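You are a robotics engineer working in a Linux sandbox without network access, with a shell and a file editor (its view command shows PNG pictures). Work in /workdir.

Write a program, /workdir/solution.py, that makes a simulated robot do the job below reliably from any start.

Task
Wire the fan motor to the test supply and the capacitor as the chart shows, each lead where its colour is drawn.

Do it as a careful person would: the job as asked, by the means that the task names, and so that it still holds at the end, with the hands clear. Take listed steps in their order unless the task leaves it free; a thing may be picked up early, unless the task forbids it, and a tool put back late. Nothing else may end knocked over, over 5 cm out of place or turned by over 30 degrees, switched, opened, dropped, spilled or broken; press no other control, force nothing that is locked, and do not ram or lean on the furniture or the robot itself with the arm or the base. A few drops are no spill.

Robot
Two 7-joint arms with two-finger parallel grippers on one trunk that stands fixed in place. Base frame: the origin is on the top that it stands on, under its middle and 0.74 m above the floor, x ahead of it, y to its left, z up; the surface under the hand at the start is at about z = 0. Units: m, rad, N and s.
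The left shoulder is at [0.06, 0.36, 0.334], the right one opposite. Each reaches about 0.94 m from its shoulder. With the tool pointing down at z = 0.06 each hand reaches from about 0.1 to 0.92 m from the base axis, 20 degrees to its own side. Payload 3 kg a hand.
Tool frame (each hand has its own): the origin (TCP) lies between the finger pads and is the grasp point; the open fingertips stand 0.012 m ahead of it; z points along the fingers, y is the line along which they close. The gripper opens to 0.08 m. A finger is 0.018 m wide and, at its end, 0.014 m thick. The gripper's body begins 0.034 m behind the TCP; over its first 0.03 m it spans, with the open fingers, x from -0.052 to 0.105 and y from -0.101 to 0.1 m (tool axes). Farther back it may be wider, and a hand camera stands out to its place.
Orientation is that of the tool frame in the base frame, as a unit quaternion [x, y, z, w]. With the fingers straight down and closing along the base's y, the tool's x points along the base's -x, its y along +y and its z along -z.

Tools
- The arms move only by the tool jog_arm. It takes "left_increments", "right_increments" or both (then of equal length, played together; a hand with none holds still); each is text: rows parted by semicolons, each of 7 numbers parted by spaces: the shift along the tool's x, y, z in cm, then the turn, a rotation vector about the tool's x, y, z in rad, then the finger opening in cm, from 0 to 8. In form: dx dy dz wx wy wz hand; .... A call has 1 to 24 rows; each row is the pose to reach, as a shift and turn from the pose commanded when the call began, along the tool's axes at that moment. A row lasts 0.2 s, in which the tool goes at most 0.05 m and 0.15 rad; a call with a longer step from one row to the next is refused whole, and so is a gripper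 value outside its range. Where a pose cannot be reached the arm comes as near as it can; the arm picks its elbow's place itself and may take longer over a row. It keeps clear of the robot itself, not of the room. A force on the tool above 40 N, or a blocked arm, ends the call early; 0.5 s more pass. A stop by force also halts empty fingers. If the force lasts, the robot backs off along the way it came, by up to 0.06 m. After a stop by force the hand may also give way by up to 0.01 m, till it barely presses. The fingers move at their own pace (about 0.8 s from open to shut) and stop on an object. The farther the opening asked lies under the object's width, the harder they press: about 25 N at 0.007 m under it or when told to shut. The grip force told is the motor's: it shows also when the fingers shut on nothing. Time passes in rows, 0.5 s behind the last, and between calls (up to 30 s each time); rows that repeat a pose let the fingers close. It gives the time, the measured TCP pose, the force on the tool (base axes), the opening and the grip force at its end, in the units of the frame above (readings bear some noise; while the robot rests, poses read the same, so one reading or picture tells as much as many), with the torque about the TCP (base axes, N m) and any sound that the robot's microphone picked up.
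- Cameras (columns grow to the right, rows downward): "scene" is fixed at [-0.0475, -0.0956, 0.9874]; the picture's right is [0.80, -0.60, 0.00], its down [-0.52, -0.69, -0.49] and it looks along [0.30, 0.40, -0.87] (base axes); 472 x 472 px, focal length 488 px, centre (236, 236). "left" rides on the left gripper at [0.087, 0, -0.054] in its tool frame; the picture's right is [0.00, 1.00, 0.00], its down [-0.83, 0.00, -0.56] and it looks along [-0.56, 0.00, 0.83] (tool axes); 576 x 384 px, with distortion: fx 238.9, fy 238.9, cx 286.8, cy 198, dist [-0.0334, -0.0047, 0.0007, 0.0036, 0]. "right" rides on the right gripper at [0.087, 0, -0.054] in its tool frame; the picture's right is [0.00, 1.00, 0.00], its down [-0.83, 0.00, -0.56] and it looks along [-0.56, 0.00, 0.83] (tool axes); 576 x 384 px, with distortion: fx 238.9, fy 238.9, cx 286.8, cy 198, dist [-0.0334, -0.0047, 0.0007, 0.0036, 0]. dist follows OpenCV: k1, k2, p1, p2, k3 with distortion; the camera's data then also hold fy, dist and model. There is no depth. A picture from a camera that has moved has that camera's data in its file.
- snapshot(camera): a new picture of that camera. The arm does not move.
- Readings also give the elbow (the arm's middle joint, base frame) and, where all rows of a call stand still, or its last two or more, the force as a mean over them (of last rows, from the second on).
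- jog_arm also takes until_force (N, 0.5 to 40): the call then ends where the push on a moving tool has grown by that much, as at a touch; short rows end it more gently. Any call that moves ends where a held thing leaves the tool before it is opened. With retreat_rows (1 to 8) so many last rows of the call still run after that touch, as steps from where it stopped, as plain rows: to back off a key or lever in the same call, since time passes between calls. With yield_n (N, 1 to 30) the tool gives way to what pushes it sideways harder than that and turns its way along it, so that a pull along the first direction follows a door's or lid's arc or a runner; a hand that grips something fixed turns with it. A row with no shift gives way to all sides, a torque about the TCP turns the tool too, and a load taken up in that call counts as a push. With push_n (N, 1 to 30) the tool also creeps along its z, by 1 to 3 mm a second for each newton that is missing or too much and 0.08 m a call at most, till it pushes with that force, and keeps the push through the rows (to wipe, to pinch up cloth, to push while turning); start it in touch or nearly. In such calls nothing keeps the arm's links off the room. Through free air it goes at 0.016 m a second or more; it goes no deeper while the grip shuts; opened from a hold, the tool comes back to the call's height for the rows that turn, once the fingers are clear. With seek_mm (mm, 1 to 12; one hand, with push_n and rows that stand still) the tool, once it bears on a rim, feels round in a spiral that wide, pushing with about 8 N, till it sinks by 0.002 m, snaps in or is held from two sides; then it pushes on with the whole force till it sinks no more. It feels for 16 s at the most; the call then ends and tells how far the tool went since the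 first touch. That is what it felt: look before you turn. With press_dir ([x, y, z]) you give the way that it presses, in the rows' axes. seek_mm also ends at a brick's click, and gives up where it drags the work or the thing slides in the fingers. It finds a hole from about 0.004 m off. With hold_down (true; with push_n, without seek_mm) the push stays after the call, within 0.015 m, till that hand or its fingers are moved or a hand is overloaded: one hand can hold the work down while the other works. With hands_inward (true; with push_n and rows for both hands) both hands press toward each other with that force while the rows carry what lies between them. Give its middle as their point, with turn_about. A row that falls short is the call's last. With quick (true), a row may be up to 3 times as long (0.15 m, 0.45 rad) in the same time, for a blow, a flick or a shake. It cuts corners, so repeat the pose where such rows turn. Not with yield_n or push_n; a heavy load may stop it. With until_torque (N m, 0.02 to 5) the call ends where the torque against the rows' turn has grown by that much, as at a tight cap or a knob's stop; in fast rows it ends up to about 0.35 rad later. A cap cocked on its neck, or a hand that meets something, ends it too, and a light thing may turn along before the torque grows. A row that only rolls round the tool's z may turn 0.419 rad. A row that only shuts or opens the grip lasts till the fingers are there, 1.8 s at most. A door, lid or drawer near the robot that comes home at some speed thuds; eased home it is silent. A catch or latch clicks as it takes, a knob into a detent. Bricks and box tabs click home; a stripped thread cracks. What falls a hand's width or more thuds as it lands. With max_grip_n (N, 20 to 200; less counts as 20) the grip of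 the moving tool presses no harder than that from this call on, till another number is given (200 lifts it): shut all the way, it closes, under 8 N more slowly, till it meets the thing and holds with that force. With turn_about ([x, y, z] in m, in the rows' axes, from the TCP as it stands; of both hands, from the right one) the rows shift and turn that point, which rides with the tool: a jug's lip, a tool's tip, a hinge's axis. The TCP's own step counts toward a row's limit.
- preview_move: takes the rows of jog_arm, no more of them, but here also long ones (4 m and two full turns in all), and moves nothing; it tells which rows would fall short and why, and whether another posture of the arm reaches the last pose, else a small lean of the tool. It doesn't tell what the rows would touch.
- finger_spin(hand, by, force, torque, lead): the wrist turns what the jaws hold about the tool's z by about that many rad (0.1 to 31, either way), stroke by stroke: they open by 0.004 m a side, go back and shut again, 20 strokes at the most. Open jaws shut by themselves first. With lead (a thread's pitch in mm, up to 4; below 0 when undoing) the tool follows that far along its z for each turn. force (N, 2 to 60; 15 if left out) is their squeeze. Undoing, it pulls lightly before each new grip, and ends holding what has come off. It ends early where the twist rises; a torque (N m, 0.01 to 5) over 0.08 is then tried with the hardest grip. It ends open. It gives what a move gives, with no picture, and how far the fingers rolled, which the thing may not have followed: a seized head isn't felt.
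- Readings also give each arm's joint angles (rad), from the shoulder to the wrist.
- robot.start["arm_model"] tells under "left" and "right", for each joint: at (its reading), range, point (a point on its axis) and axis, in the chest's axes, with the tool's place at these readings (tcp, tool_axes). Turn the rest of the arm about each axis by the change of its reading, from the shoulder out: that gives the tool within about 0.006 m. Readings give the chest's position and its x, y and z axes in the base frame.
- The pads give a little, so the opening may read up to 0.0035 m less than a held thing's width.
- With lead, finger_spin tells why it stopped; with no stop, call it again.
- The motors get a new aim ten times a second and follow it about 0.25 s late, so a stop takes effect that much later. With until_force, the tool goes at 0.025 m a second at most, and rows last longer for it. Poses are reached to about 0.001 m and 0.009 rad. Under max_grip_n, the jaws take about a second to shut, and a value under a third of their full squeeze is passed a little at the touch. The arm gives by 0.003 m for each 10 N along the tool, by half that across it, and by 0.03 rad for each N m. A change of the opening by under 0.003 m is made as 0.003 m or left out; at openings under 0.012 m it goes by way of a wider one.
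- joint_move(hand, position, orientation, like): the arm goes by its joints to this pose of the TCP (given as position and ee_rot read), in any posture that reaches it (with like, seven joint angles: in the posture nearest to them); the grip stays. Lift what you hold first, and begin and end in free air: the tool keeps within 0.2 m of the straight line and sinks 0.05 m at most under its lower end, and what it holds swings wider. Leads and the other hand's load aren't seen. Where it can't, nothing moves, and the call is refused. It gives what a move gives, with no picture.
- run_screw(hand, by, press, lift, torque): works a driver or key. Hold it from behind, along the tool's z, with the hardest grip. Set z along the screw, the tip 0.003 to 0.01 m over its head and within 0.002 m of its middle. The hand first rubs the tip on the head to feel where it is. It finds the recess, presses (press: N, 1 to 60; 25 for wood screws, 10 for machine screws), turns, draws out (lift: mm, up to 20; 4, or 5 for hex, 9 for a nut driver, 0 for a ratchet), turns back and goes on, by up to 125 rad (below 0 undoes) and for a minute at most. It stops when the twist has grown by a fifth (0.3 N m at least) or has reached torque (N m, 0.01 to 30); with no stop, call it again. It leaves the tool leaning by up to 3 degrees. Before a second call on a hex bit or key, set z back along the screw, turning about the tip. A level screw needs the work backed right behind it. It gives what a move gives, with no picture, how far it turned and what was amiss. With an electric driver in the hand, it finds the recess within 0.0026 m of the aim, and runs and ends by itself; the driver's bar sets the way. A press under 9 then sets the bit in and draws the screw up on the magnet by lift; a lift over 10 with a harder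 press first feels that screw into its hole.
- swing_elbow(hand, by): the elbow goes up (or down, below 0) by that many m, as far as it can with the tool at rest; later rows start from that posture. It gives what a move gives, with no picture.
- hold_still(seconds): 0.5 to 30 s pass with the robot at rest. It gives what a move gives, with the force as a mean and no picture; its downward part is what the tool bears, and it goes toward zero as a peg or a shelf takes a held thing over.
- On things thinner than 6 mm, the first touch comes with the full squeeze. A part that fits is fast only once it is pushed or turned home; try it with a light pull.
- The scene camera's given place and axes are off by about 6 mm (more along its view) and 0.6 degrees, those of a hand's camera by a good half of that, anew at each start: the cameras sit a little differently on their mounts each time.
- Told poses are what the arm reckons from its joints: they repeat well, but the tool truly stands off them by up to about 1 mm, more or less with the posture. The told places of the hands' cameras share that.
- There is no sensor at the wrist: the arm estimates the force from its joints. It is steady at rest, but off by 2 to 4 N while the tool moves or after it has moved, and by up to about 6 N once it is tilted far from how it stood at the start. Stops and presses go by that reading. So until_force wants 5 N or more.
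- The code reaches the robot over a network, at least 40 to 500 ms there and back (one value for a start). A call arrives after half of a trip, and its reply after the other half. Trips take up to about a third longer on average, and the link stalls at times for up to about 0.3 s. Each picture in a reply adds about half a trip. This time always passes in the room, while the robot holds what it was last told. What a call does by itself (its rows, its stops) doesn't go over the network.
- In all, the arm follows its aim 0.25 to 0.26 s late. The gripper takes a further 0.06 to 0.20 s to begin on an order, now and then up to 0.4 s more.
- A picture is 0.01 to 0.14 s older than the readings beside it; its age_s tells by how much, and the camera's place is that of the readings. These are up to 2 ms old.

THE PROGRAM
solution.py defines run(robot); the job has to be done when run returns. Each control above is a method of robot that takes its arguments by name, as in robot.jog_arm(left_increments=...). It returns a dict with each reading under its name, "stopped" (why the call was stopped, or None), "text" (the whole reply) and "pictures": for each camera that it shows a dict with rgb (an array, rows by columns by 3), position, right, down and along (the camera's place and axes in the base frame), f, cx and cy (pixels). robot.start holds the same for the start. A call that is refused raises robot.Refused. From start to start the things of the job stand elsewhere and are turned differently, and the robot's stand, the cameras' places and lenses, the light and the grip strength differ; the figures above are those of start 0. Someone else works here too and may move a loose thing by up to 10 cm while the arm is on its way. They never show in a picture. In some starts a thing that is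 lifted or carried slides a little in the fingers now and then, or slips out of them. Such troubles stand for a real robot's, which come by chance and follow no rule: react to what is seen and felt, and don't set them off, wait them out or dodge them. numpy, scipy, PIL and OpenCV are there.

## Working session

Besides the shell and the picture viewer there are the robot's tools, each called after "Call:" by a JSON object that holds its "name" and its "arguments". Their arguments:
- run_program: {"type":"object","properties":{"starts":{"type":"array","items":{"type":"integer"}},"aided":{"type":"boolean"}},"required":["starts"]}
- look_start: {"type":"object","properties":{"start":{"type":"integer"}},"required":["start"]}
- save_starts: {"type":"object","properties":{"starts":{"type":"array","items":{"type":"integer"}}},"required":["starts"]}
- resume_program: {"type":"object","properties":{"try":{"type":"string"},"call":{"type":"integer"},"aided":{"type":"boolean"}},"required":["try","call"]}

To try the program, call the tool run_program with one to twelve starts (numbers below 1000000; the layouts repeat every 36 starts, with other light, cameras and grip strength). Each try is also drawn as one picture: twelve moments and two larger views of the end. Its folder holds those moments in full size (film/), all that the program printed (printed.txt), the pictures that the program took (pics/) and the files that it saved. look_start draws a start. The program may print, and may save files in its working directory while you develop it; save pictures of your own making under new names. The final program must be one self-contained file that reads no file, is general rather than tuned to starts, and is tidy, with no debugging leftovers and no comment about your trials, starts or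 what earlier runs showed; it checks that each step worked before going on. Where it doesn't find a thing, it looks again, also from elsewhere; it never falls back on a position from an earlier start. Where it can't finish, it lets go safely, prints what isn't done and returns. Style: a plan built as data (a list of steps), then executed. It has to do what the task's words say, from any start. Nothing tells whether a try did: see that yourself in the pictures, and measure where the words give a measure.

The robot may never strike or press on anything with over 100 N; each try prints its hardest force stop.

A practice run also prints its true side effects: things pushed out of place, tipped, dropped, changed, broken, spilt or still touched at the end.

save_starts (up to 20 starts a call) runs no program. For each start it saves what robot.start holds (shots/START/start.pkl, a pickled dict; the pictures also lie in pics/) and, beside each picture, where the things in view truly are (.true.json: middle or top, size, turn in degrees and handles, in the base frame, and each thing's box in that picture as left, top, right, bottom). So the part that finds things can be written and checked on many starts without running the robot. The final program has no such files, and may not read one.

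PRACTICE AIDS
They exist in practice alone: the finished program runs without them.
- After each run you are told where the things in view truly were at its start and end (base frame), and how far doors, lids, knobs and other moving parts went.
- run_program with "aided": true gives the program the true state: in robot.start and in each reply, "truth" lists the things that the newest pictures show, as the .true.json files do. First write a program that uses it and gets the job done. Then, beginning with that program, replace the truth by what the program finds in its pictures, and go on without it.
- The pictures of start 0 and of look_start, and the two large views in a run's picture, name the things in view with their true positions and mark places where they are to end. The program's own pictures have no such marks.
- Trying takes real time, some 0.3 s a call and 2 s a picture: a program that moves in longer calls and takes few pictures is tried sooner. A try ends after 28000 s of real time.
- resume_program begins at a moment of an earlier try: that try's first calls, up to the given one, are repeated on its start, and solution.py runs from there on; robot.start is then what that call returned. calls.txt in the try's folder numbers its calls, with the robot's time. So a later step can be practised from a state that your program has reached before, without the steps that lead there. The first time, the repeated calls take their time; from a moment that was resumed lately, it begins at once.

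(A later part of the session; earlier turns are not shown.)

```bash
cd /workdir && cat src/core.py src/motion.py
```

```text
from collections import namedtuple
from contextlib import contextmanager, suppress
from functools import partial
from itertools import islice, product

import cv2
import numpy as np
from scipy import ndimage
from scipy.linalg import block_diag
from scipy.optimize import least_squares
from scipy.sparse.csgraph import dijkstra
from scipy.spatial.transform import Rotation

PI = np.pi
EX, EY, EZ = np.eye(3)
DOWN = np.diag([-1.0, 1.0, -1.0])
HANDS = ("left", "right")


class Trouble(Exception):
    """A step did not work out."""


class Stuck(Exception):
    """It is not safe to go on."""


# ---------------------------------------------------------------- geometry

def turn(axis, angle):
    """Rotation matrices about base axis 0, 1 or 2."""
    angle = np.asarray(angle, float)
    i, j = (axis + 1) % 3, (axis + 2) % 3
    out = np.zeros(angle.shape + (3, 3))
    out[..., axis, axis] = 1
    out[..., i, i] = out[..., j, j] = np.cos(angle)
    out[..., j, i] = np.sin(angle)
    out[..., i, j] = -np.sin(angle)
    return out


def unit(v):
    return v / np.linalg.norm(v, axis=-1, keepdims=True)


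def norm(v):
    return np.linalg.norm(v, axis=-1)


def heading(angle):
    return np.array([np.cos(angle), np.sin(angle), 0.0])


def wrap(angle):
    return (angle + PI) % (2 * PI) - PI


def angle_between(a, b):
    return np.arccos(np.clip((np.einsum("...ij,...ij", a, b) - 1) / 2, -1, 1))


def grid(*spans):
    return np.stack(np.meshgrid(*spans, indexing="ij"), -1).reshape(-1, len(spans))


def between(first, second, share):
    """The pose that lies a share of the way from one (position, axes) to another."""
    spin = Rotation.from_matrix(first[1].T @ second[1]).as_rotvec()
    return first[0] + (second[0] - first[0]) * share, first[1] @ Rotation.from_rotvec(spin * share).as_matrix()


def shifted(pose, shift):
    return pose[0] + shift, pose[1]


def withdrawn(pose, distance):
    return shifted(pose, -distance * pose[1][:, 2])


class Box:
    """An obstacle given by two corners in its own frame; with round_about, the cylinder about that axis within them."""

    def __init__(self, low, high, origin=(0, 0, 0), axes=np.eye(3), round_about=None):
        low, high = np.array(low, float), np.array(high, float)
        self.axes, self.round_about = axes, round_about
        self.middle = np.asarray(origin) + axes @ (low + high) / 2
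        self.half = (high - low) / 2

    def distance(self, points):
        local = np.abs((points - self.middle) @ self.axes)
        d = local - self.half
        if self.round_about is not None:
            k = self.round_about
            d = np.stack([d[..., k], np.hypot(local[..., k - 1], local[..., k - 2]) - self.half[k - 1]], -1)
        out = np.maximum(d, 0)
        return np.sqrt(np.einsum("...i,...i", out, out)) + np.minimum(d.max(-1), 0)

    def hides(self, eye, points):
        rays = (points - eye) @ self.axes + 1e-9
        hits = (np.array([-self.half, self.half])[:, None] - (eye - self.middle) @ self.axes) / rays
        return np.maximum(hits.min(0).max(1), 0) < np.minimum(hits.max(0).min(1), 1)


# ---------------------------------------------------------------- the arms

# Link lengths (a, d, alpha) of the right arm; the left one is its mirror image.
LINKS = [(0, 0, 0), (0, 0, -PI / 2), (0, 0.316, PI / 2), (0.0825, 0, PI / 2),
         (-0.0825, 0.384, -PI / 2), (0, 0, PI / 2), (0.088, 0, PI / 2)]
SIGNS = np.array([1, 1, 1, -1, 1, -1, 1.0])
OFFSETS = np.array([0, 0, 0, 0, 0, PI, PI / 4])
WRIST_TO_TCP = 0.207
FLANGE = turn(2, 3 * PI / 4)

# Balls (link, x, y, z, radius) that fill the arm; link 0 is the foot, link 8 the tool, its fingers last.
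BALLS = np.array(
    [(0, 0.006, 0.0065, z, 0.0735) for z in np.linspace(-0.31, -0.19, 6)]
    + [(0, -0.09, 0.035, -0.3, 0.065), (0, -0.09, -0.035, -0.3, 0.065), (0, -0.06, 0, -0.264, 0.065),
       (1, 0, 0, -0.17, 0.06), (1, 0, 0, -0.12, 0.06), (1, 0, -0.04, -0.06, 0.055),
       (1, 0, -0.03, 0, 0.06), (1, 0, -0.075, 0, 0.056),
       (2, 0, 0, 0.03, 0.06), (2, 0, 0, 0.075, 0.056), (2, 0, -0.06, 0.04, 0.055),
       (2, 0, -0.12, 0, 0.06), (2, 0, -0.17, 0, 0.06),
       (3, 0, 0, -0.1, 0.06), (3, 0, 0, -0.06, 0.055), (3, 0.04, 0.03, -0.03, 0.05),
       (3, 0.08, 0.06, 0, 0.055), (3, 0.08, 0.02, 0, 0.055),
       (4, 0, 0, 0.02, 0.055), (4, 0, 0, 0.06, 0.055), (4, -0.04, 0.04, 0.03, 0.05),
       (4, -0.08, 0.06, 0, 0.055), (4, -0.08, 0.095, 0, 0.06),
       (5, 0, 0, -0.22, 0.06), (5, 0, 0.05, -0.18, 0.045), (5, 0, 0.08, -0.14, 0.033),
       (5, 0, 0.085, -0.11, 0.033), (5, 0, 0.09, -0.08, 0.033), (5, 0, 0.095, -0.05, 0.033),
       (5, 0, 0.03, 0, 0.05), (5, 0, 0.082, 0, 0.05),
       (6, 0, 0, 0, 0.048), (6, 0.04, 0, 0, 0.045), (6, 0.088, 0.048, 0, 0.045),
       (6, 0.088, 0.02, 0, 0.047), (6, 0.088, -0.015, 0, 0.047),
       (7, 0, 0, 0.07, 0.047), (7, 0.035, 0.035, 0.08, 0.028), (7, 0.05, 0.05, 0.083, 0.022)]
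    + [(8, 0, y, -0.056, 0.021) for y in (-0.078, -0.05, 0.05, 0.078)]
    + [(8, x, y, -0.04, 0.005) for x in (-0.014, 0.014) for y in np.linspace(-0.05, 0.05, 13)]
    + [(8, x, y, -0.04, 0.005) for x in (-0.011, 0.011) for y in (-0.091, 0.091)]
    + [(8, x, y, -0.06, 0.009) for x in (-0.011, 0.011) for y in (-0.091, 0.091)]
    + [(8, x, y, -0.1, 0.009) for x in (-0.0135, 0.0135) for y in (-0.088, 0.088)]
    + [(8, 0, y, -0.082, 0.026) for y in (-0.075, -0.04, 0.04, 0.075)]
    + [(8, 0, 0, -0.078, 0.031), (8, 0.055, 0, -0.076, 0.01), (8, 0.092, 0, -0.062, 0.013)]
    + [(8, x, y, z, 0.004) for x, z in ((0.095, -0.053), (0.083, -0.061), (0.104, -0.068)) for y in (-0.01, 0.01)]
    + [(8, x, y, z, 0.003) for x, z in ((-0.033, -0.047), (-0.049, -0.047), (-0.049, -0.079)) for y in (-0.015, 0.015)]
    + [(8, 0, s * y, z, r) for y, z, r in ((0.007, 0.003, 0.009), (0.012, -0.012, 0.01), (0.014, -0.026, 0.011))
       for s in (-1, 1)])
BALL_LINK = BALLS[:, 0].astype(int)
RADII = BALLS[:, 4]
FINGER = np.arange(len(BALLS)) >= len(BALLS) - 6
TOOL = BALL_LINK == 8
INNER, OUTER = (BALL_LINK > 0) & (BALL_LINK < 5 + (BALLS[:, 3] < -0.06)), BALL_LINK >= 5
# For the balls of one arm that can meet, the distance at which they touch.
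TOUCH = np.array([[ra + rb if a <= 2 or b - a >= 3 else -1 for b, rb in zip(BALL_LINK[OUTER], RADII[OUTER])]
                  for a, ra in zip(BALL_LINK[INNER], RADII[INNER])])


def ball_places(opening):
    local = BALLS[:, 1:4].copy()
    local[FINGER, 1] += np.sign(local[FINGER, 1]) * opening / 2
    return local


def gaps(a, b):
    """Distances between two sets of points, for many postures at once."""
    square = (a * a).sum(-1)[..., None] + (b * b).sum(-1)[..., None, :] - 2 * a @ np.swapaxes(b, -1, -2)
    return np.sqrt(np.maximum(square, 0))


class Arm:
    """Kinematics of one arm."""

    def __init__(self, hand, start):
        model = start["arm_model"][hand]
        self.mirror = np.array([1, -1 if hand == "left" else 1, 1.0])
        self.shoulder = np.array(start["chest position"]) + model["point"][1]
        self.range = np.array(model["range"])

    def frames(self, q):
        q = np.atleast_2d(q) * SIGNS + OFFSETS
        axes, points = [np.broadcast_to(np.eye(3), (len(q), 3, 3))], [np.zeros((len(q), 3))]
        for i, (a, d, alpha) in enumerate(LINKS):
            r = axes[-1] @ turn(0, alpha)
            points.append(points[-1] + r[:, :, 0] * a + r[:, :, 2] * d)
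            axes.append(r @ turn(2, q[:, i]))
        points.append(points[-1] + axes[-1][:, :, 2] * WRIST_TO_TCP)
        axes.append(axes[-1] @ FLANGE * self.mirror)
        return self.shoulder + np.stack(points, 1) * self.mirror, np.stack(axes, 1) * self.mirror[:, None]

    def pose(self, q):
        points, axes = self.frames(q)
        return (points[0, -1], axes[0, -1]) if np.ndim(q) == 1 else (points[:, -1], axes[:, -1])

    def balls(self, q, opening):
        points, axes = self.frames(q)
        return points[:, BALL_LINK] + (axes[:, BALL_LINK] @ ball_places(opening)[:, :, None])[..., 0]

    def slack(self, q):
        """How far the joints are from their stops."""
        return np.minimum(q - self.range[:, 0], self.range[:, 1] - q).min(-1)

    def postures(self, position, axes, count=90):
        """The joint angles that reach a pose, sampled along the last joint."""
        axes = self.mirror[:, None] * axes * self.mirror
        t7 = np.linspace(self.range[6, 0] + 0.05, self.range[6, 1] - 0.05, count) + OFFSETS[6]
        r6 = axes @ FLANGE.T @ turn(2, -t7) @ turn(0, -PI / 2)
        home = axes[:, 2] * WRIST_TO_TCP + LINKS[6][0] * r6[:, :, 0] - (position - self.shoulder) * self.mirror
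        upper, lower, crank = LINKS[2][1], LINKS[4][1], LINKS[3][0]
        l1, l2 = np.hypot(upper, crank), np.hypot(lower, crank)
        u = np.einsum("nji,nj->ni", r6, home)
        with np.errstate(invalid="ignore"):
            t4 = (np.arccos((l1 ** 2 + l2 ** 2 - norm(home) ** 2) / (2 * l1 * l2))
                  + np.arctan2(upper, crank) + np.arctan2(lower, crank) - 2 * PI)
            side = np.sign(crank - crank * np.cos(t4) - upper * np.sin(t4))
            rise = np.arcsin((crank * np.sin(t4) - upper * np.cos(t4) - lower) / np.hypot(u[:, 0], u[:, 1]))
        found = []
        for t6 in (rise, PI - rise):
            t6 = (t6 - np.arctan2(u[:, 1], u[:, 0]) + 1.2) % (2 * PI) - 1.2
            r56 = turn(0, PI / 2) @ turn(2, t6)
            v = np.einsum("nij,nj->ni", r56, u)
            t5 = np.arctan2(-v[:, 1] * side, v[:, 0] * side)
            r3 = r6 @ np.swapaxes(turn(0, PI / 2) @ turn(2, t4) @ turn(0, -PI / 2) @ turn(2, t5) @ r56, 1, 2)
            for s in (1, -1):
                found.append(np.stack([np.arctan2(s * r3[:, 1, 2], s * r3[:, 0, 2]),
                                       s * np.arccos(np.clip(r3[:, 2, 2], -1, 1)),
                                       np.arctan2(s * r3[:, 2, 1], -s * r3[:, 2, 0]), t4, t5, t6, t7], 1))
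        q = (np.vstack(found) - OFFSETS) * SIGNS
        return q[self.slack(q) > 0]

    def follow(self, q, position, axes):
        """Moves postures by the shortest way to a pose near by; tells which of them get there."""
        for step in range(5):
            points, frames = self.frames(q)
            miss = np.c_[position - points[:, -1],
                         0.2 * Rotation.from_matrix(axes @ np.swapaxes(frames[:, -1], 1, 2)).as_rotvec()]
            hinges = frames[:, 1:8, :, 2] * SIGNS[:, None] * self.mirror[1]
            jacobian = np.concatenate([np.cross(hinges, points[:, -1:] - points[:, 1:8]), 0.2 * hinges], -1)
            if step < 4:
                square = np.swapaxes(jacobian, 1, 2) @ jacobian + 1e-5 * np.eye(6)
                q = q + np.clip((jacobian @ np.linalg.solve(square, miss[..., None]))[..., 0], -0.2, 0.2)
        return q, norm(miss) < 0.001


# ---------------------------------------------------------------- moving

POLE = Box((-0.022, -0.022, 0), (0.022, 0.022, 1.0), round_about=2)
POLE_BASE = [Box((-0.057, -0.057, 0), (0.057, 0.057, 0.085), round_about=2),
             Box((-0.13, -0.034, 0.075), (0.086, 0.034, 0.115))]
KEEP_OFF = 0.021  # the gap that the controller keeps between parts of the robot
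PARKED = {"left": np.array([0.7, -0.3, -1.5, 1.6, 0, 1.7, 0]), "right": np.array([0.0, -0.45, 0, 1.9, 0, 1.5, 0])}
CABLE_LAYER = 0.075  # empty hands travel above the cables
BARRED, TOUCHING = 100.0, 3.5
PART = 8


def other(hand):
    return HANDS[hand == "left"]


class Body:
    """The robot: its readings, its room to move, and its motions. One arm works while the other is parked."""

    def __init__(self, robot):
        self.robot = robot
        self.state = robot.start
        self.arms = {hand: Arm(hand, robot.start) for hand in HANDS}
        self.opening = {hand: self.width(hand) for hand in HANDS}
        self.resting = {hand: self.arms[hand].balls(self.joints(hand), 0.08)[0] for hand in HANDS}
        self.furniture, self.clutter = [], []
        self.random = np.random.default_rng(1)
        self.knocks, self.wary, self.snapped = 0, False, False

    def heed(self, reply):
        """Takes in the reply to a move. After a knock the arm feels its way, and after a few it stops for good."""
        self.state = reply
        self.snapped |= "snap" in reply["text"]
        if "passed its limit" in (reply["stopped"] or ""):
            print("DBG KNOCK", reply["stopped"][:90], reply["left_position"], reply["right_position"])
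            self.knocks, self.wary = self.knocks + 1, True
            if self.knocks > 4:
                raise Stuck("the arm keeps running into something")

    def joints(self, hand):
        return np.array(self.state[hand + "_joint angles"])

    def pose(self, hand):
        return np.array(self.state[hand + "_position"]), Rotation.from_quat(self.state[hand + "_ee_rot"]).as_matrix()

    def width(self, hand):
        return self.state[hand + "_gripper_width"]

    def room(self, points, floor=0.0):
        """How far points are from the bench and what stands on it."""
        boxes = POLE_BASE + self.furniture + self.clutter
        return np.min([points[..., 2] - floor] + [box.distance(points) for box in boxes], 0)

    def tool_clearance(self, poses, opening):
        """For each pose of a hand: the gap to the robot's feet and pole beyond what must be kept, and to the room."""
        points = np.array([position + ball_places(opening)[TOOL] @ axes.T for position, axes in poses])
        feet = np.vstack([balls[BALL_LINK == 0] for balls in self.resting.values()])
        own = np.minimum((gaps(points, feet) - np.tile(RADII[BALL_LINK == 0], 2)).min(2), POLE.distance(points))
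        return (own - RADII[TOOL]).min(1) - KEEP_OFF, (self.room(points, -0.02 * FINGER[TOOL]) - RADII[TOOL]).min(1)

    def clearance(self, hand, q, opening):
        """The same two gaps for postures of an arm, ball by ball."""
        balls = self.arms[hand].balls(q, opening)
        bulky, foot, moving, far = RADII > 0.011, BALL_LINK == 0, BALL_LINK > 1, BALL_LINK > 3
        still, sizes = np.vstack([self.resting[other(hand)][bulky], balls[0, foot]]), np.r_[RADII[bulky], RADII[foot]]
        own, room = np.ones((2,) + balls.shape[:2])
        own[:, moving] = POLE.distance(balls[:, moving]) - RADII[moving]
        own[:, far] = np.minimum(own[:, far], (gaps(balls[:, far], still) - sizes).min(2) - RADII[far])
        own[:, OUTER] = np.minimum(own[:, OUTER], (gaps(balls[:, INNER], balls[:, OUTER]) - TOUCH).min(1))
        room[:, moving] = self.room(balls[:, moving]) - RADII[moving]
        return own - KEEP_OFF, room

    def strain(self, hand, q):
        """A cost for how near the arm's links come to stops and obstacles."""
        own, room = (gap[:, ~TOOL].min(1) for gap in self.clearance(hand, q, 0.02))
        slack = self.arms[hand].slack(q)
        cost = 4 * np.exp(-own.clip(0) / 0.015) + 2 * np.exp(-room.clip(0) / 0.015) + 3 * np.exp(-slack.clip(0) / 0.1)
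        return cost + BARRED * ((own < 0) | (room < 0.005) | (slack < 0.04))

    def postures(self, hand, pose, count=14):
        """Some easy and unlike postures for a pose."""
        q = self.arms[hand].postures(*pose, 64)
        if not len(q):
            return q
        cost, chosen = self.strain(hand, q), []
        for i in np.argsort(cost):
            if cost[i] < BARRED and len(chosen) < count and all(norm(q[i] - q[j]) > 0.45 for j in chosen):
                chosen.append(i)
        return q[chosen]

    def track(self, hand, q, poses):
        """The paths of postures as the tool passes through the poses, and which of them are lost on the way."""
        paths, lost = [], np.zeros(len(q), bool)
        for pose in poses:
            last = q
            q, there = self.arms[hand].follow(q, *pose)
            lost |= ~there | (np.abs(q - last).max(1) > 0.6)
            paths.append(q)
        return np.stack(paths, 1), lost

    def crowding(self, hand, paths, free, leeway):
        """How hard paths press on their bounds, from 0 to TOUCHING and on; the tool counts at its free poses only."""
        arm, q = self.arms[hand], paths.reshape(-1, 7)
        counted = np.resize(free, len(q))[:, None]
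        spaces = [np.where(counted | ~TOOL, gap, 1) for gap in self.clearance(hand, q, 0.013)]
        spaces += [np.where(counted, leeway(*arm.pose(q)), 1), 0.1 * (q - arm.range[:, 0]), 0.1 * (arm.range[:, 1] - q)]
        return np.logaddexp(0, TOUCHING - np.hstack(spaces) / 0.004).reshape(paths.shape[:-1] + (-1,))

    def thread(self, hand, poses):
        """A rough path of postures through poses; it passes over those that are out of reach."""
        layers = {i: self.arms[hand].postures(*pose, 72)
                  for i, pose in enumerate(poses) if i % 2 or i in (0, len(poses) - 1)}
        paths, totals, passed = None, None, []
        for i, q in layers.items():
            if not len(q):
                continue
            costs = 2 * np.minimum(self.strain(hand, q), 15)
            if passed:
                sums = totals + 40 * gaps(q, paths[:, -1]) ** 2 / (i - passed[-1])
                paths, totals = np.concatenate([paths[sums.argmin(1)], q[:, None]], 1), sums.min(1) + costs
            else:
                paths, totals = q[:, None], costs
            passed.append(i)
        return np.array([np.interp(np.arange(len(poses)), passed, joint) for joint in paths[totals.argmin()].T]).T

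    def ease(self, hand, poses, free, leeway):
        """A path of postures that keeps off its bounds, and strictly to the poses that are not free; and its cost."""
        arm, path = self.arms[hand], self.thread(hand, poses)
        places, frames = (np.array(part) for part in zip(*poses))
        weights = np.repeat(np.where(free[:, None], [30, 3], [1500, 300]), 3, 1)
        nodes = np.eye(len(path))
        steps = np.diff(nodes, axis=0)
        smooth = np.kron(40 * steps.T @ steps, np.eye(7))
        legs = np.flatnonzero(free[1:] | free[:-1])
        blend = np.vstack([nodes, nodes[legs] + 0.5 * steps[legs], nodes[legs[-1:]] + 0.8 * steps[legs[-1:]]])
        spread, between_nodes = np.kron(blend, np.eye(7)), len(blend) - len(path)
        best = (np.inf, path, BARRED)
        for count in range(24):
            path[~free] = arm.follow(path[~free], places[~free], frames[~free])[0]
            paths = blend @ path + 1e-5 * np.eye(8, 7, -1)[:, None]
            position, axes = arm.pose(paths[:, :len(path)].reshape(-1, 7))
            spin = Rotation.from_matrix(axes @ np.tile(frames, (8, 1, 1)).swapaxes(1, 2)).as_rotvec()
            astray = np.c_[position - np.tile(places, (8, 1)), spin].reshape(8, -1, 6) * weights
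            misses = np.concatenate([np.pad(astray, ((0, 0), (0, between_nodes), (0, 0))),
                                     self.crowding(hand, paths, np.r_[free, [True] * between_nodes], leeway)], -1)
            total = (misses[0] ** 2).sum() + path.ravel() @ smooth @ path.ravel()
            if total < best[0]:
                gain, worst, stride = best[0] - total, np.abs(misses[0]).max(), np.abs(steps @ path).max()
                cost = worst + total / 50 + 8 * max(worst - 3, 0) + 25 * max(stride - 0.27, 0)
                best = (total, path, cost + BARRED * (worst > TOUCHING or stride > 0.5))
                if gain < 0.01 * total:
                    break
            slopes = np.moveaxis(misses[1:] - misses[0], 0, 1) / 1e-5
            curve = spread.T @ block_diag(*slopes @ slopes.swapaxes(1, 2)) @ spread + smooth
            curve += (1 + count) * np.eye(path.size)
            step = np.linalg.solve(curve, spread.T @ (slopes @ misses[0, ..., None]).ravel() + smooth @ path.ravel())
            path = path - step.reshape(-1, 7) * min(1, 0.3 / np.abs(step).max())
        return best[1:]

    def find_path(self, hand, begin, goal, tries):
        """Joint-space waypoints for an empty hand between two postures, or None."""
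        arm, ends = self.arms[hand], np.array([begin, goal])
        wanted = np.array([[0.016], [0.02], [CABLE_LAYER], [0.012]])

        def margins(q):
            heights = (arm.balls(q, self.width(hand))[..., 2] - RADII)[:, OUTER]
            spaces = *self.clearance(hand, q, self.width(hand)), heights
            return np.array([gap.min(1) for gap in spaces] + [0.1 * arm.slack(q)])

        def free(q):
            away = np.abs(q[:, None] - ends).max(2) * 0.04 - 0.003
            return (margins(q) > np.minimum((at_ends[:, None] + away).min(2), wanted)).all(0)

        def passable(a, b):
            q = np.linspace(a, b, int(np.abs(b - a).max() / 0.04) + 2)
            points = arm.pose(q)[0]
            line = np.linspace(points[0], points[-1], len(q))
            return norm(points - line).max() < 0.12 and points[:, 2].min() > line[:, 2].min() - 0.04 and free(q).all()

        def grow(tree, target):
            """Extends a tree toward a posture, as far as the way is free."""
            nodes, parents = tree
            i = int(np.argmin(norm(np.array(nodes) - target)))
            step = (target - nodes[i]) * min(1, 0.4 / (norm(target - nodes[i]) + 1e-9))
            q = nodes[i] + np.linspace(0, 1, 8)[1:, None] * step
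            count = np.cumprod(free(q)).sum()
            if count > 1:
                nodes.append(q[count - 1])
                parents.append(i)
            return count

        def branch(nodes, parents):
            chain = [len(nodes) - 1]
            while chain[-1]:
                chain.append(parents[chain[-1]])
            return [nodes[i] for i in chain]

        at_ends = margins(ends)
        if passable(begin, goal):
            return [goal]
        trees = [([begin], [0]), ([goal], [0])]
        for tree, end in zip(trees, ends):
            for q in self.track(hand, end[None], [shifted(arm.pose(end), 0.03 * i * EZ) for i in (1, 2, 3)])[0][0]:
                grow(tree, q)
        for n in range(tries):
            first, second = trees[::1 if n % 2 else -1]
            if n % 4 < 2:
                target = begin + (goal - begin) * self.random.random() + self.random.normal(size=7) * (0.25 + n / tries)
            else:
                target = first[0][int(len(first[0]) * self.random.random() ** 0.5)] + self.random.normal(size=7) * 0.25
            if grow(first, np.clip(target, arm.range[:, 0] + 0.06, arm.range[:, 1] - 0.06)) > 1:
                while grow(second, first[0][-1]) == 7:
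                    if norm(second[0][-1] - first[0][-1]) < 1e-6:
                        return self.shorten(branch(*trees[0])[::-1] + branch(*trees[1])[1:], passable)[1:]
        return None

    def shorten(self, path, passable):
        for _ in range(100):
            if len(path) < 3:
                break
            i = self.random.integers(1, len(path) - 1)
            if passable(path[i - 1], path[i + 1]):
                del path[i]
                continue
            moved = path[i] + ((path[i - 1] + path[i + 1]) / 2 - path[i]) * self.random.random(7)
            if passable(path[i - 1], moved) and passable(moved, path[i + 1]):
                path[i] = moved
        return path

    def swing(self, hand, q):
        """Goes by the joints to a posture; tells whether the robot took the order."""
        position, axes = self.arms[hand].pose(q)
        try:
            self.heed(self.robot.joint_move(hand=hand, position=position.tolist(), like=q.tolist(),
                                            orientation=Rotation.from_matrix(axes).as_quat().tolist()))
        except self.robot.Refused as why:
            print("DBG refused", hand, q.round(2).tolist(), self.joints(hand).round(2).tolist(), np.min(self.clearance(hand, q, 0.013), 2).round(3).ravel().tolist(), why)
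            return False
        if np.abs(self.joints(hand) - q).max() > 0.35: print("DBG swing off", hand, (self.joints(hand) - q).round(2))
        if self.state["stopped"]:
            raise Trouble(f"the {hand} arm was stopped: {self.state['stopped']}")
        return True

    def travel(self, hand, goal):
        """Goes round the obstacles to a posture. A leg that the robot refuses is gone in short steps."""
        for _ in range(3):
            begin = self.joints(hand)
            path = self.find_path(hand, begin, goal, 200)
            if path is None:
                legs = [self.find_path(hand, *ends, 4000) for ends in ((begin, PARKED[hand]), (PARKED[hand], goal))]
                if None in legs:
                    break
                path = legs[0] + legs[1]
            for q in path:
                begin = self.joints(hand)
                if self.wary or not self.swing(hand, q):
                    self.sweep(hand, np.linspace(begin, q, int(norm(q - begin) / 0.15) + 2)[1:], 20)
                if np.abs(self.joints(hand) - q).max() > 0.4:
                    break
            else:
                self.wary = False
                return
        print("DBG noway", hand, self.joints(hand).round(3).tolist(), goal.round(3).tolist(), self.width(hand))
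        raise Trouble(f"the {hand} arm found no way")

    def sweep(self, hand, path, force):
        """Takes the tool gently along a path of postures; the arm is set right before it drifts far from them.
        Where that fails, it goes back and takes that part by its joints."""
        while len(path):
            begin, part = self.joints(hand), path[:PART]
            poses = [self.arms[hand].pose(q) for q in (begin, *part)]
            drift = np.abs(self.track(hand, begin[None], poses[1:])[0][0] - part).max(1)
            stride = np.abs(np.diff([begin, *part], axis=0))[:, :6].max(1)
            count = max(1, np.cumprod((drift < 0.22) & (stride < 0.25)).sum())
            there = self.glide(hand, *poses[1:count + 1], until_force=force)
            reached, path = path[count - 1], path[count:]
            print("DBG sweep", there, count, drift[count - 1].round(2), (self.joints(hand) - reached).round(2), self.pose(hand)[0].round(3), self.state["stopped"])
            if self.state["stopped"] and "robot's body" not in self.state["stopped"]:
                raise Trouble(f"the {hand} hand was held up on its way")
            astray = np.abs(self.joints(hand) - reached).max()
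            if (not there or astray > 0.13) and not self.swing(hand, reached) and astray > 0.4:
                passed = np.argmin([norm(position - self.pose(hand)[0]) for position, _ in poses[:count]])
                self.glide(hand, *poses[passed::-1], until_force=force)
                if not all(self.swing(hand, q) for q in (begin, *part[:count])):
                    raise Trouble(f"the {hand} arm did not keep to its way")

    def park(self, hand):
        if norm(self.pose(hand)[0] - self.arms[hand].pose(PARKED[hand])[0]) > 0.02:
            self.travel(hand, PARKED[hand])
        self.resting[hand] = self.arms[hand].balls(self.joints(hand), 0.08)[0]

    @contextmanager
    def alone(self, hand):
        """For planning: takes the other arm as parked."""
        idle = other(hand)
        kept, self.resting[idle] = self.resting[idle], self.arms[idle].balls(PARKED[idle], 0.08)[0]
        yield
        self.resting[idle] = kept

    def go(self, hand, goal):
        """Takes an empty hand to a posture, with the other one out of the way."""
        self.park(other(hand))
        self.travel(hand, goal)

    def effort(self, hand, q):
        return norm((q - self.joints(hand)) * [1, 1, 1, 1, 0.7, 0.7, 0.5])

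    def rows(self, hand, poses):
        here, axes = self.pose(hand)
        rows = [np.r_[(p - here) @ axes * 100, Rotation.from_matrix(axes.T @ r).as_rotvec(), self.opening[hand] * 100]
                for p, r in poses]
        return {hand + "_increments": "; ".join(" ".join(f"{value:.4f}" for value in row) for row in rows)}

    def jog(self, hand, poses, **options):
        """Plays poses, given in the base frame, as the rows of one call."""
        try:
            self.heed(self.robot.jog_arm(**self.rows(hand, poses), **options))
        except self.robot.Refused as why:
            raise Trouble(f"a move of the {hand} hand was refused: {why}") from why
        return self.state

    def glide(self, hand, *poses, step=0.02, until_force=15):
        """Moves the tool in straight lines through poses, until it is held up; tells whether it got there."""
        rows = []
        for first, second in zip((self.pose(hand),) + poses, poses):
            count = int(max(norm(second[0] - first[0]), angle_between(second[1], first[1]) / 6) / step) + 1
            rows += [between(first, second, (i + 1) / count) for i in range(count)]
        for i in range(0, len(rows), 24):
            part = rows[i:i + 24]
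            stopped = self.jog(hand, part, until_force=until_force)["stopped"]
            if stopped or norm(self.pose(hand)[0] - part[-1][0]) > 0.02:
                break
        position, axes = self.pose(hand)
        return norm(position - poses[-1][0]) < 0.0025 and angle_between(axes, poses[-1][1]) < 0.04

    def grip(self, hand, opening):
        self.opening[hand] = opening
        self.jog(hand, [self.pose(hand)])
```

```bash
cd /workdir && cat src/plan.py
```

```text
# ---------------------------------------------------------------- planning

# A way to hold a lead: with the camera over the cable (flip 0) or over the pin (flip 1), the fingers leaning toward the
# pin by pitch, so far back from the plug's front, their tips reaching so far below its axis. A hold on the cable has a
# site: its spot (x, y, yaw) in the plug's frame.
Hold = namedtuple("Hold", "flip pitch back dip site", defaults=[None])
# A way to take or set a plug: the tool's poses on the way in, the fingers' opening, postures for the first pose, their
# costs, and the frames that the plug is to pass before.
Way = namedtuple("Way", "hand hold plug poses opening postures costs via", defaults=[()])
# A way to take a plug, a way to set it, and the postures from above the plug to before its goal.
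Route = namedtuple("Route", "take put path cost")

PLUG_HOLDS = [Hold(flip, np.radians(pitch), back, 0.004)
              for flip, pitches in ((0, (0, 5, 10, 18, 25, 31)), (1, (0, 6, 11, 20, 35)))
              for pitch in pitches for back in (0.012, 0.016, 0.02, 0.022, 0.024)]
TIGHT_HOLDS = [Hold(1, *hold) for hold in product(np.radians(range(4, 15, 2)), (0.012, 0.015, 0.018, 0.021), (0, 0.004))]
MOVE_HOLDS = [Hold(flip, np.radians(pitch), back, 0.004)
              for flip, pitches in ((0, (-40, -20, 0, 20)), (1, (-15, 0, 20, 40)))
              for pitch in pitches for back in (0.012, 0.022)]
CABLE_HOLDS = [Hold(flip, np.radians(pitch), 0.0, 0.0058) for flip in (0, 1) for pitch in (0, 15, -15)]
ROLLS = np.radians([0] + [side * roll for roll in (10, 15, 20, 25, 30, 40, 46) for side in (-1, 1)])
# Ways into a socket: the hold, the plug's roll, the gap at which the pin starts, and how much farther forward the plug is
# held till its pin is in the hole. That makes room for the hand where a socket stands close before the left arm's foot.
ENTRIES = list(product(PLUG_HOLDS, ROLLS, (0.004, 0.0075, 0.011), [0]))
TIGHT_ENTRIES = list(product(TIGHT_HOLDS, np.radians(range(-48, 49, 4)), [0.004], [0.01]))
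SKEWS = (0.0, -0.25, 0.25, -0.55, 0.55)
WIDE, OPEN, AJAR = 0.034, 0.026, 0.018
HOVER, LOW, HANGING = 0.06, 0.035, 0.43
# What a plug passes on its way to a socket: x and y from that socket's panel, height, yaw and nod in degrees.
# A lead's first plug is lifted till the lead hangs free, and comes down to the motor with the lead laid out behind it.
FROM_RIGHT = ((-0.045, -0.52, HANGING, 90), (-0.045, -0.45, 0.33, 90), (-0.04, -0.35, 0.19, 75),
              (-0.025, -0.27, 0.1, 15), (-0.025, -0.19, 0.08, 0))
FROM_LEFT = ((-0.04, 0.37, HANGING, -60), (-0.025, 0.16, 0.11, 0))
# The second plug first feeds the slack in between the capacitor and the motor, where it is off the left arm's foot.
FEEDING = ((-0.12, -0.055, 0.035, 260), (-0.09, 0, 0.06, 270), (-0.05, 0.03, 0.07, 315))
# Where the foot is close, the first plug dips for the wrist to turn over and passes it pin down; no slack is fed.
ROUND_FOOT = FROM_RIGHT[:2] + ((-0.03, -0.42, 0.17, 70), (0, -0.44, 0.03, 30), (0, -0.4, 0.03, 15, 10),
                               (0.01, -0.33, 0.09, 0, 20), (0.05, -0.22, 0.11, -5, 12), (0.05, -0.14, 0.11, -5, 10),
                               (0.01, -0.07, 0.1, 10, 12))
BESIDE_FOOT = ((-0.06, -0.07, 0.06, 315),)
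TO_SUPPLY = ((-0.03, 0.09, 0.08, 0),)
# Beside which panel a lead is put aside: where it is lifted to, and where its plug is laid.
ASIDE = {CAPACITOR: ((0.09, -0.25, HANGING, 60), (0.22, -0.11, HALF, 60)),
         SUPPLY: ((0.09, 0.22, HANGING, -60), (0.23, 0.14, HALF, -60))}
LANES = grid(np.arange(-0.08, 0.6, 0.02), np.arange(-0.14, 1.0, 0.02), [0.0])
STAGES = grid(np.arange(0.02, 0.45, 0.025), np.arange(-0.04, 0.92, 0.025), np.arange(-4, 5) * PI / 6)
STAGE_OUTLINE = np.array([(PIN, 0), (-BODY / 2, 0), (-BODY - BOOT, 0), (-0.08, 0)])


def grasp(frame, hold):
    """The tool's pose that holds a plug."""
    origin, axes = frame
    if hold.site:
        origin, axes = origin + axes @ [*hold.site[:2], 0], axes @ turn(2, hold.site[2])
    rise = 0.012 * np.cos(hold.pitch) + 0.009 * abs(np.sin(hold.pitch)) - hold.dip
    return (origin + axes @ [-hold.back - rise * np.tan(hold.pitch), 0, rise],
            axes @ turn(1, -hold.pitch) @ DOWN @ turn(2, PI * hold.flip))


def held_frame(pose, hold):
    """The frame of a plug that the tool holds."""
    position, axes = grasp((np.zeros(3), np.eye(3)), hold)
    return pose[0] - pose[1] @ axes.T @ position, pose[1] @ axes.T


def tightness(own, room):
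    """A cost for small gaps between the tool and the robot or the room."""
    return 2 * np.exp(-own.clip(0) / 0.008) + 2 * np.exp(-room.clip(0) / 0.004) + BARRED * ((own < 0) | (room < 0.0005))


class Planner:
    """Finds routes for the plugs. It shuns the tool's poses at which something has gone wrong."""

    def __init__(self, body, bench):
        self.body, self.bench = body, bench
        self.failures = []
        self.lanes = None

    def doubt(self, pose):
        return sum(8 * np.exp(-(norm(pose[0] - position) / 0.025) ** 2 - (angle_between(pose[1], axes) / 0.3) ** 2)
                   for position, axes in self.failures)

    def way(self, hand, hold, plug, poses, opening, cost):
        body = self.body
        with body.alone(hand):
            q = body.postures(hand, poses[0])
            if not len(q):
                return []
            passed = [between(a, b, share) for a, b in zip(poses, poses[1:]) for share in (0, 0.5, 1)]
            paths, lost = body.track(hand, q, passed)
            costs = body.strain(hand, paths.reshape(-1, 7)).reshape(len(q), -1).max(1) + BARRED * lost
        costs += cost + (hand == "right") + self.doubt(poses[-1])
        fit = costs < BARRED
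        return [Way(hand, hold, plug, poses, opening, q[fit], costs[fit])] if fit.any() else []

    def station(self, panel, x, y, z, yaw, nod=0):
        return np.r_[self.bench.panels[panel] + (x, y), z], turn(2, np.radians(yaw)) @ turn(1, np.radians(nod))

    def approach(self, socket):
        """The frames that a plug is to pass on its way to a socket."""
        panel, partner = PANEL_OF[socket], self.bench.partner(socket)
        cramped = self.bench.panels[MOTOR, 0] - self.body.arms["left"].shoulder[0] < 0.175
        from_right, to_capacitor = (ROUND_FOOT, BESIDE_FOOT) if cramped else (FROM_RIGHT, FEEDING)
        to_motor = FROM_LEFT if PANEL_OF[partner] == SUPPLY else from_right
        stations = {SUPPLY: TO_SUPPLY, CAPACITOR: to_capacitor, MOTOR: to_motor}[panel]
        if panel == MOTOR and partner in self.bench.seated:
            stations = stations[-1:]
        return [self.station(panel, *station) for station in stations]

    def ways_to_socket(self, socket):
        self.bench.set_clutter()
        return self.ways_in(socket, ENTRIES) or self.ways_in(socket, TIGHT_ENTRIES)

    def ways_in(self, socket, options):
        """The best ways to push a plug into a socket, a few for each kind of hold."""
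        mouth, paths, passed = self.bench.mouth(socket), [], []
        for hold, roll, gap, ahead in options:
            home = grasp((mouth, turn(0, roll)), hold)
            before = shifted(home, (ahead - PIN - gap) * EX)
            paths.append([shifted(before, 0.035 * EZ), before, home])
            passed += paths[-1][:2] + [shifted(home, 0.002 * EX)]
        own, room = np.hstack([self.body.tool_clearance(passed[i:i + 999], AJAR) for i in range(0, len(passed), 999)])
        costs = (tightness(own, room) + 2 * ramp(own, 0.005, 0.002) + BARRED * (own < 0.0015)).reshape(-1, 3).max(1)
        costs += [roll ** 2 + 4 * (abs(roll) > 0.75) + 110 * (0.011 - gap) + 30 * abs(hold.back - 0.016)
                  + 150 * (0.004 - hold.dip) for hold, roll, gap, _ in options]
        ways, tried = [], set()
        for i in np.argsort(costs)[:(costs < BARRED).sum()]:
            hold, roll, _, ahead = options[i]
            for hand in HANDS:
                alike = sum((way.hand, way.hold[:2]) == (hand, hold[:2]) for way in ways)
                if (hand, hold[:2], roll) not in tried and alike < 2:
                    tried.add((hand, hold[:2], roll))
                    ways += self.way(hand, hold._replace(back=hold.back - ahead), None, paths[i], AJAR, costs[i])
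        return [way._replace(via=self.approach(socket)) for way in ways]

    def snag(self, plug, pose, opening):
        """A cost for cables that lie where the fingers come down."""
        across = pose[1][:2, 1]
        cost = 0
        for lead in self.bench.loose:
            along, aside = np.abs((lead.cable[:, :2] - pose[0][:2]) @ [[-across[1], across[0]], across]).T
            foreign = aside >= 0.008 * (lead.colour == plug.colour)
            cost += 3 * ((along < 0.015) & (aside < opening / 2 + 0.016) & foreign).any()
        return cost

    def ways_to_plug(self, plug, grips, skews=(0.0,)):
        """The ways to take a plug off the bench, or to lay it there, with the given pairs of hand and hold.
        Fingers that come down askew turn the plug as they shut."""
        ways = []
        for (hand, hold), skew in product(grips, skews):
            pose = grasp(lying(plug.spot), hold._replace(back=0, site=(-hold.back, 0, skew)) if skew else hold)
            opening = WIDE if skew else OPEN
            starts = (shifted(pose, HOVER * EZ), withdrawn(pose, HOVER))
            descents = [between(start, pose, i / 4) for start in starts for i in range(5)]
            own, room = self.body.tool_clearance(descents, opening)
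            costs = tightness(own - 0.005, room - 0.003).reshape(2, -1).max(1) + (0, 0.3)
            costs += 1.1 * bool(skew) + 2 * abs(skew) + self.snag(plug, pose, opening)
            if costs.min() < BARRED:
                ways += self.way(hand, hold, plug, [starts[costs.argmin()], pose], opening, costs.min())
        return ways

    def ways_to_move(self, plug):
        """The ways to take a plug that is only to be laid elsewhere: by its body, or by the cable near it."""
        self.bench.set_clutter(plug)
        ways = self.ways_to_plug(plug, [(hand, hold) for hand in HANDS for hold in MOVE_HOLDS], SKEWS)
        self.bench.set_clutter()
        sites = 0
        for count, spot in list(enumerate(plug.cable))[1:-1:2]:
            site = (*(spot - plug.spot)[:2] @ turn(2, plug.spot[2])[:2, :2], spot[2] - plug.spot[2])
            grips = [(hand, hold._replace(site=site)) for hand in HANDS for hold in CABLE_HOLDS]
            found = self.ways_to_plug(plug, grips)
            ways += [way._replace(costs=way.costs + 2.5 + 0.4 * count + 2 * abs(way.hold.pitch)) for way in found]
            sites += bool(found)
            if sites == 3:
                break
        return sorted(ways, key=lambda way: way.costs.min())

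    def leeway(self, plug, hold):
        """The gaps that a carried plug must keep: to the room, to the air over the motor, and the slack in its lead."""
        origin, axes = held_frame((np.zeros(3), np.eye(3)), hold)
        ends = np.array([origin + axes[:, 0] * x for x in (PIN, 0, -BODY - BOOT)])
        anchor = self.bench.anchor(plug.colour)
        wall = Box((0, -0.085, 0), (0.1, 0.085, 0.2), np.r_[self.bench.panels[MOTOR], 0])

        def spare(positions, frames):
            points = positions[:, None] + ends @ np.swapaxes(frames, 1, 2)
            slack = TETHER + 0.05 - norm(points[:, 2] - (points[:, 2] if anchor is None else anchor))
            return np.c_[np.minimum(self.body.room(points), wall.distance(points)), slack]
        return spare

    def lane(self, begin, end):
        """Points on the bench between two places that lead round the panels' front, so that a cable stays free."""
        if self.lanes is None:
            supply, motor, capacitor = np.c_[self.bench.panels, np.zeros(3)]
            blocks = [Box((0, -0.055, -1), (1, 0.055, 1), panel) for panel in (supply, capacitor)]
            blocks += [Box((0, -0.085, -1), (1, 0.1, 1), motor), Box((-1, -0.06, -1), (0.09, 0.06, 1)),
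                       Box((-1, -0.09, -1), (0.09, 0.09, 1), self.body.arms["left"].shoulder)]
            toll = 1 + 8 * np.exp(-np.min([block.distance(LANES) for block in blocks], 0) / 0.02)
            lengths = gaps(LANES, LANES)
            self.lanes = lengths * (lengths < 0.046) * (toll + toll[:, None])
        first, last = gaps(np.array([begin, end]), LANES).argmin(1)
        previous, nodes = dijkstra(self.lanes, indices=last, return_predecessors=True)[1], [first]
        while nodes[-1] != last:
            nodes.append(previous[nodes[-1]])
        points = np.vstack([begin, LANES[nodes[1:-1]], end]) * [1, 1, 0]
        points[1:-1] = (points[:-2] + 2 * points[1:-1] + points[2:]) / 4
        return points

    def carrying(self, begin, via, end, hold):
        """The tool's poses as it carries a plug from one pose to another: along a lane, then through the frames."""
        first, second, *rest = [held_frame(begin, hold), *via, held_frame(end, hold)]
        points = self.lane(first[0], second[0])
        lengths = np.r_[0, np.cumsum(norm(np.diff(points, axis=0)) + 1e-6)]
        frames = [first]
        for point, share in zip(points[1:-1], lengths[1:] / lengths[-1]):
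            origin, axes = between(first, second, share)
            frames.append((point + max(origin[2], LOW) * EZ, axes))
        frames += [second] + rest
        legs = [norm(b[0] - a[0]) / 0.03 + angle_between(a[1], b[1]) / 0.2 for a, b in zip(frames, frames[1:])]
        effort, numbers = np.cumsum([0] + legs), np.linspace(0, len(frames) - 1.000001, len(frames))
        marks = np.interp(np.linspace(0, effort[-1], int(effort[-1]) + 3), effort, numbers)
        return [grasp(between(*frames[int(mark):int(mark) + 2], mark % 1), hold) for mark in marks]

    def join(self, take, put):
        """The route by a way to take a plug and a way to set it."""
        body, hand = self.body, take.hand
        self.bench.set_clutter(take.plug)
        begin, end = between(*take.poses, 0.55), between(*put.poses[:2], 0.55 if put.plug else 0.2)
        carried = self.carrying(begin, put.via, end, take.hold)
        poses = take.poses + carried + put.poses[1:] + put.poses[:1]
        free = np.pad(np.ones(len(carried) - 2, bool), (3, len(put.poses) + 1))
        with body.alone(hand):
            path, cost = body.ease(hand, poses, free, self.leeway(take.plug, take.hold))
        path = np.vstack([path[0], path[2:2 + len(carried)]])
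        print("DBG   route", take.plug.colour, take.plug.spot.round(3), hand, take.hold.flip, round(np.degrees(take.hold.pitch)), take.hold.back, take.hold.site and np.round(take.hold.site, 2), "cost", round(take.costs.min(), 1), round(put.costs.min(), 1), round(cost, 1), len(path))
        return Route(take, put, path, cost + take.costs.min() + put.costs.min() + 0.1 * body.effort(hand, path[0]))

    def route(self, takes, puts, count=10):
        """The best route by some ways to take a plug and some to set it, or None."""
        pairs = [(take, put) for take in takes for put in puts if take[:2] == put[:2]]
        costs = np.array([(take.costs[:, None] + put.costs + 0.7 * norm(take.postures[:, None] - put.postures)).min()
                          for take, put in pairs])
        best = None
        for _ in range(min(count, len(pairs))):
            take, put = pairs[costs.argmin()]
            if best and costs.min() > best.cost - 1:
                break
            costs[costs.argmin()] = np.inf
            route = self.join(take, put)
            alike = [way.hand == take.hand and angle_between(way.poses[1][1], take.poses[1][1]) < 0.3
                     for way, _ in pairs]
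            costs += np.multiply(alike, 0.7 if route.cost < BARRED else 2)
            if route.cost < (best.cost if best else BARRED):
                best = route
        return best

    def route_to_socket(self, plug, puts):
        self.bench.set_clutter(plug)
        return self.route(self.ways_to_plug(plug, {put[:2] for put in puts}, SKEWS), puts)

    def stages(self, plug, puts):
        """Open spots to which a plug can be moved and from which it can be taken to its socket, the nearest first."""
        body, bench = self.body, self.bench
        bench.set_clutter(plug)
        facing = np.arctan2(*puts[0].via[0][1][1::-1, 0])
        spots, anchor = STAGES + [0, 0, facing], bench.anchor(plug.colour)
        if anchor is not None:
            reach = place(spots, STAGE_OUTLINE)[:, 2] - anchor
            spots -= unit(reach * [1, 1, 0]) * (norm(reach) + 0.001 - TETHER).clip(0, 0.025)[:, None]
        outline = place(spots, STAGE_OUTLINE)
        strewn = np.vstack([np.zeros((1, 3))] + [np.vstack([lead.cable, middle_of(lead.spot)]) for lead in bench.loose
                                                 if lead.colour != plug.colour])
        free = np.min([body.room(outline, -1.0).min(1), gaps(outline[..., :2], strewn[:, :2])[:, :3].min((1, 2)),
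                       norm(outline - body.arms["left"].shoulder * [1, 1, 0]).min(1) - 0.12,
                       outline[..., 0].min(1) + 0.03], 0)
        shift, spin = norm(spots[:, :2] - plug.spot[:2]), np.abs(STAGES[:, 2] - wrap(plug.spot[2] - facing))
        costs = 12 * shift + (0.8 if anchor is None else 2) * spin + 0.3 * np.abs(STAGES[:, 2])
        costs += 5 * np.exp(-free.clip(0) / 0.025)
        costs += 0.5 * len(self.failures) * body.random.random(len(spots)) + BARRED * ((shift < 0.03) | (spin > 3))
        if anchor is not None:
            costs += BARRED * (np.abs(norm(outline[:, 2] - anchor) - 0.2) > TETHER - 0.2)
        tried, holds = [], {put.hold for put in puts}
        for spot in spots[np.argsort(costs)[:min((costs < BARRED).sum(), 1500)]]:
            if any(norm(spot[:2] - old[:2]) < 0.06 and abs(wrap(spot[2] - old[2])) < 0.6 for old in tried):
                continue
            bench.set_clutter(plug)
            own, room = body.tool_clearance([grasp(lying(spot), hold) for hold in holds], 2 * OPEN)
            if np.minimum(own - 0.02, room - 0.01).max() > 0:
                tried.append(spot)
                yield plug._replace(spot=spot, cable=plug.cable[:0])

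    def route_to_stage(self, plug, puts):
        """A route that lays a plug where it can be taken for one of the ways to its socket."""
        takes = self.ways_to_move(plug)[:14]
        for stage in islice(self.stages(plug, puts), 12 if takes else 0):
            lays = self.ways_to_plug(stage, {take[:2] for take in takes})
            if lays and self.route(self.ways_to_plug(stage, {put[:2] for put in puts}), puts, 2):
                route = self.route(takes, lays, 3)
                if route:
                    return route
        return None

    def route_aside(self, plug, panel):
        """A route that takes a whole lead out of the way."""
        takes = self.ways_to_move(plug)[:20]
        lifted, (x, y, _, yaw) = ASIDE[panel]
        spot = np.r_[self.bench.panels[panel] + (x, y), np.radians(yaw)]
        lays = self.ways_to_plug(plug._replace(spot=spot, cable=plug.cable[:0]), {take[:2] for take in takes})
        return self.route(takes, [lay._replace(via=[self.station(panel, *lifted)]) for lay in lays])
```

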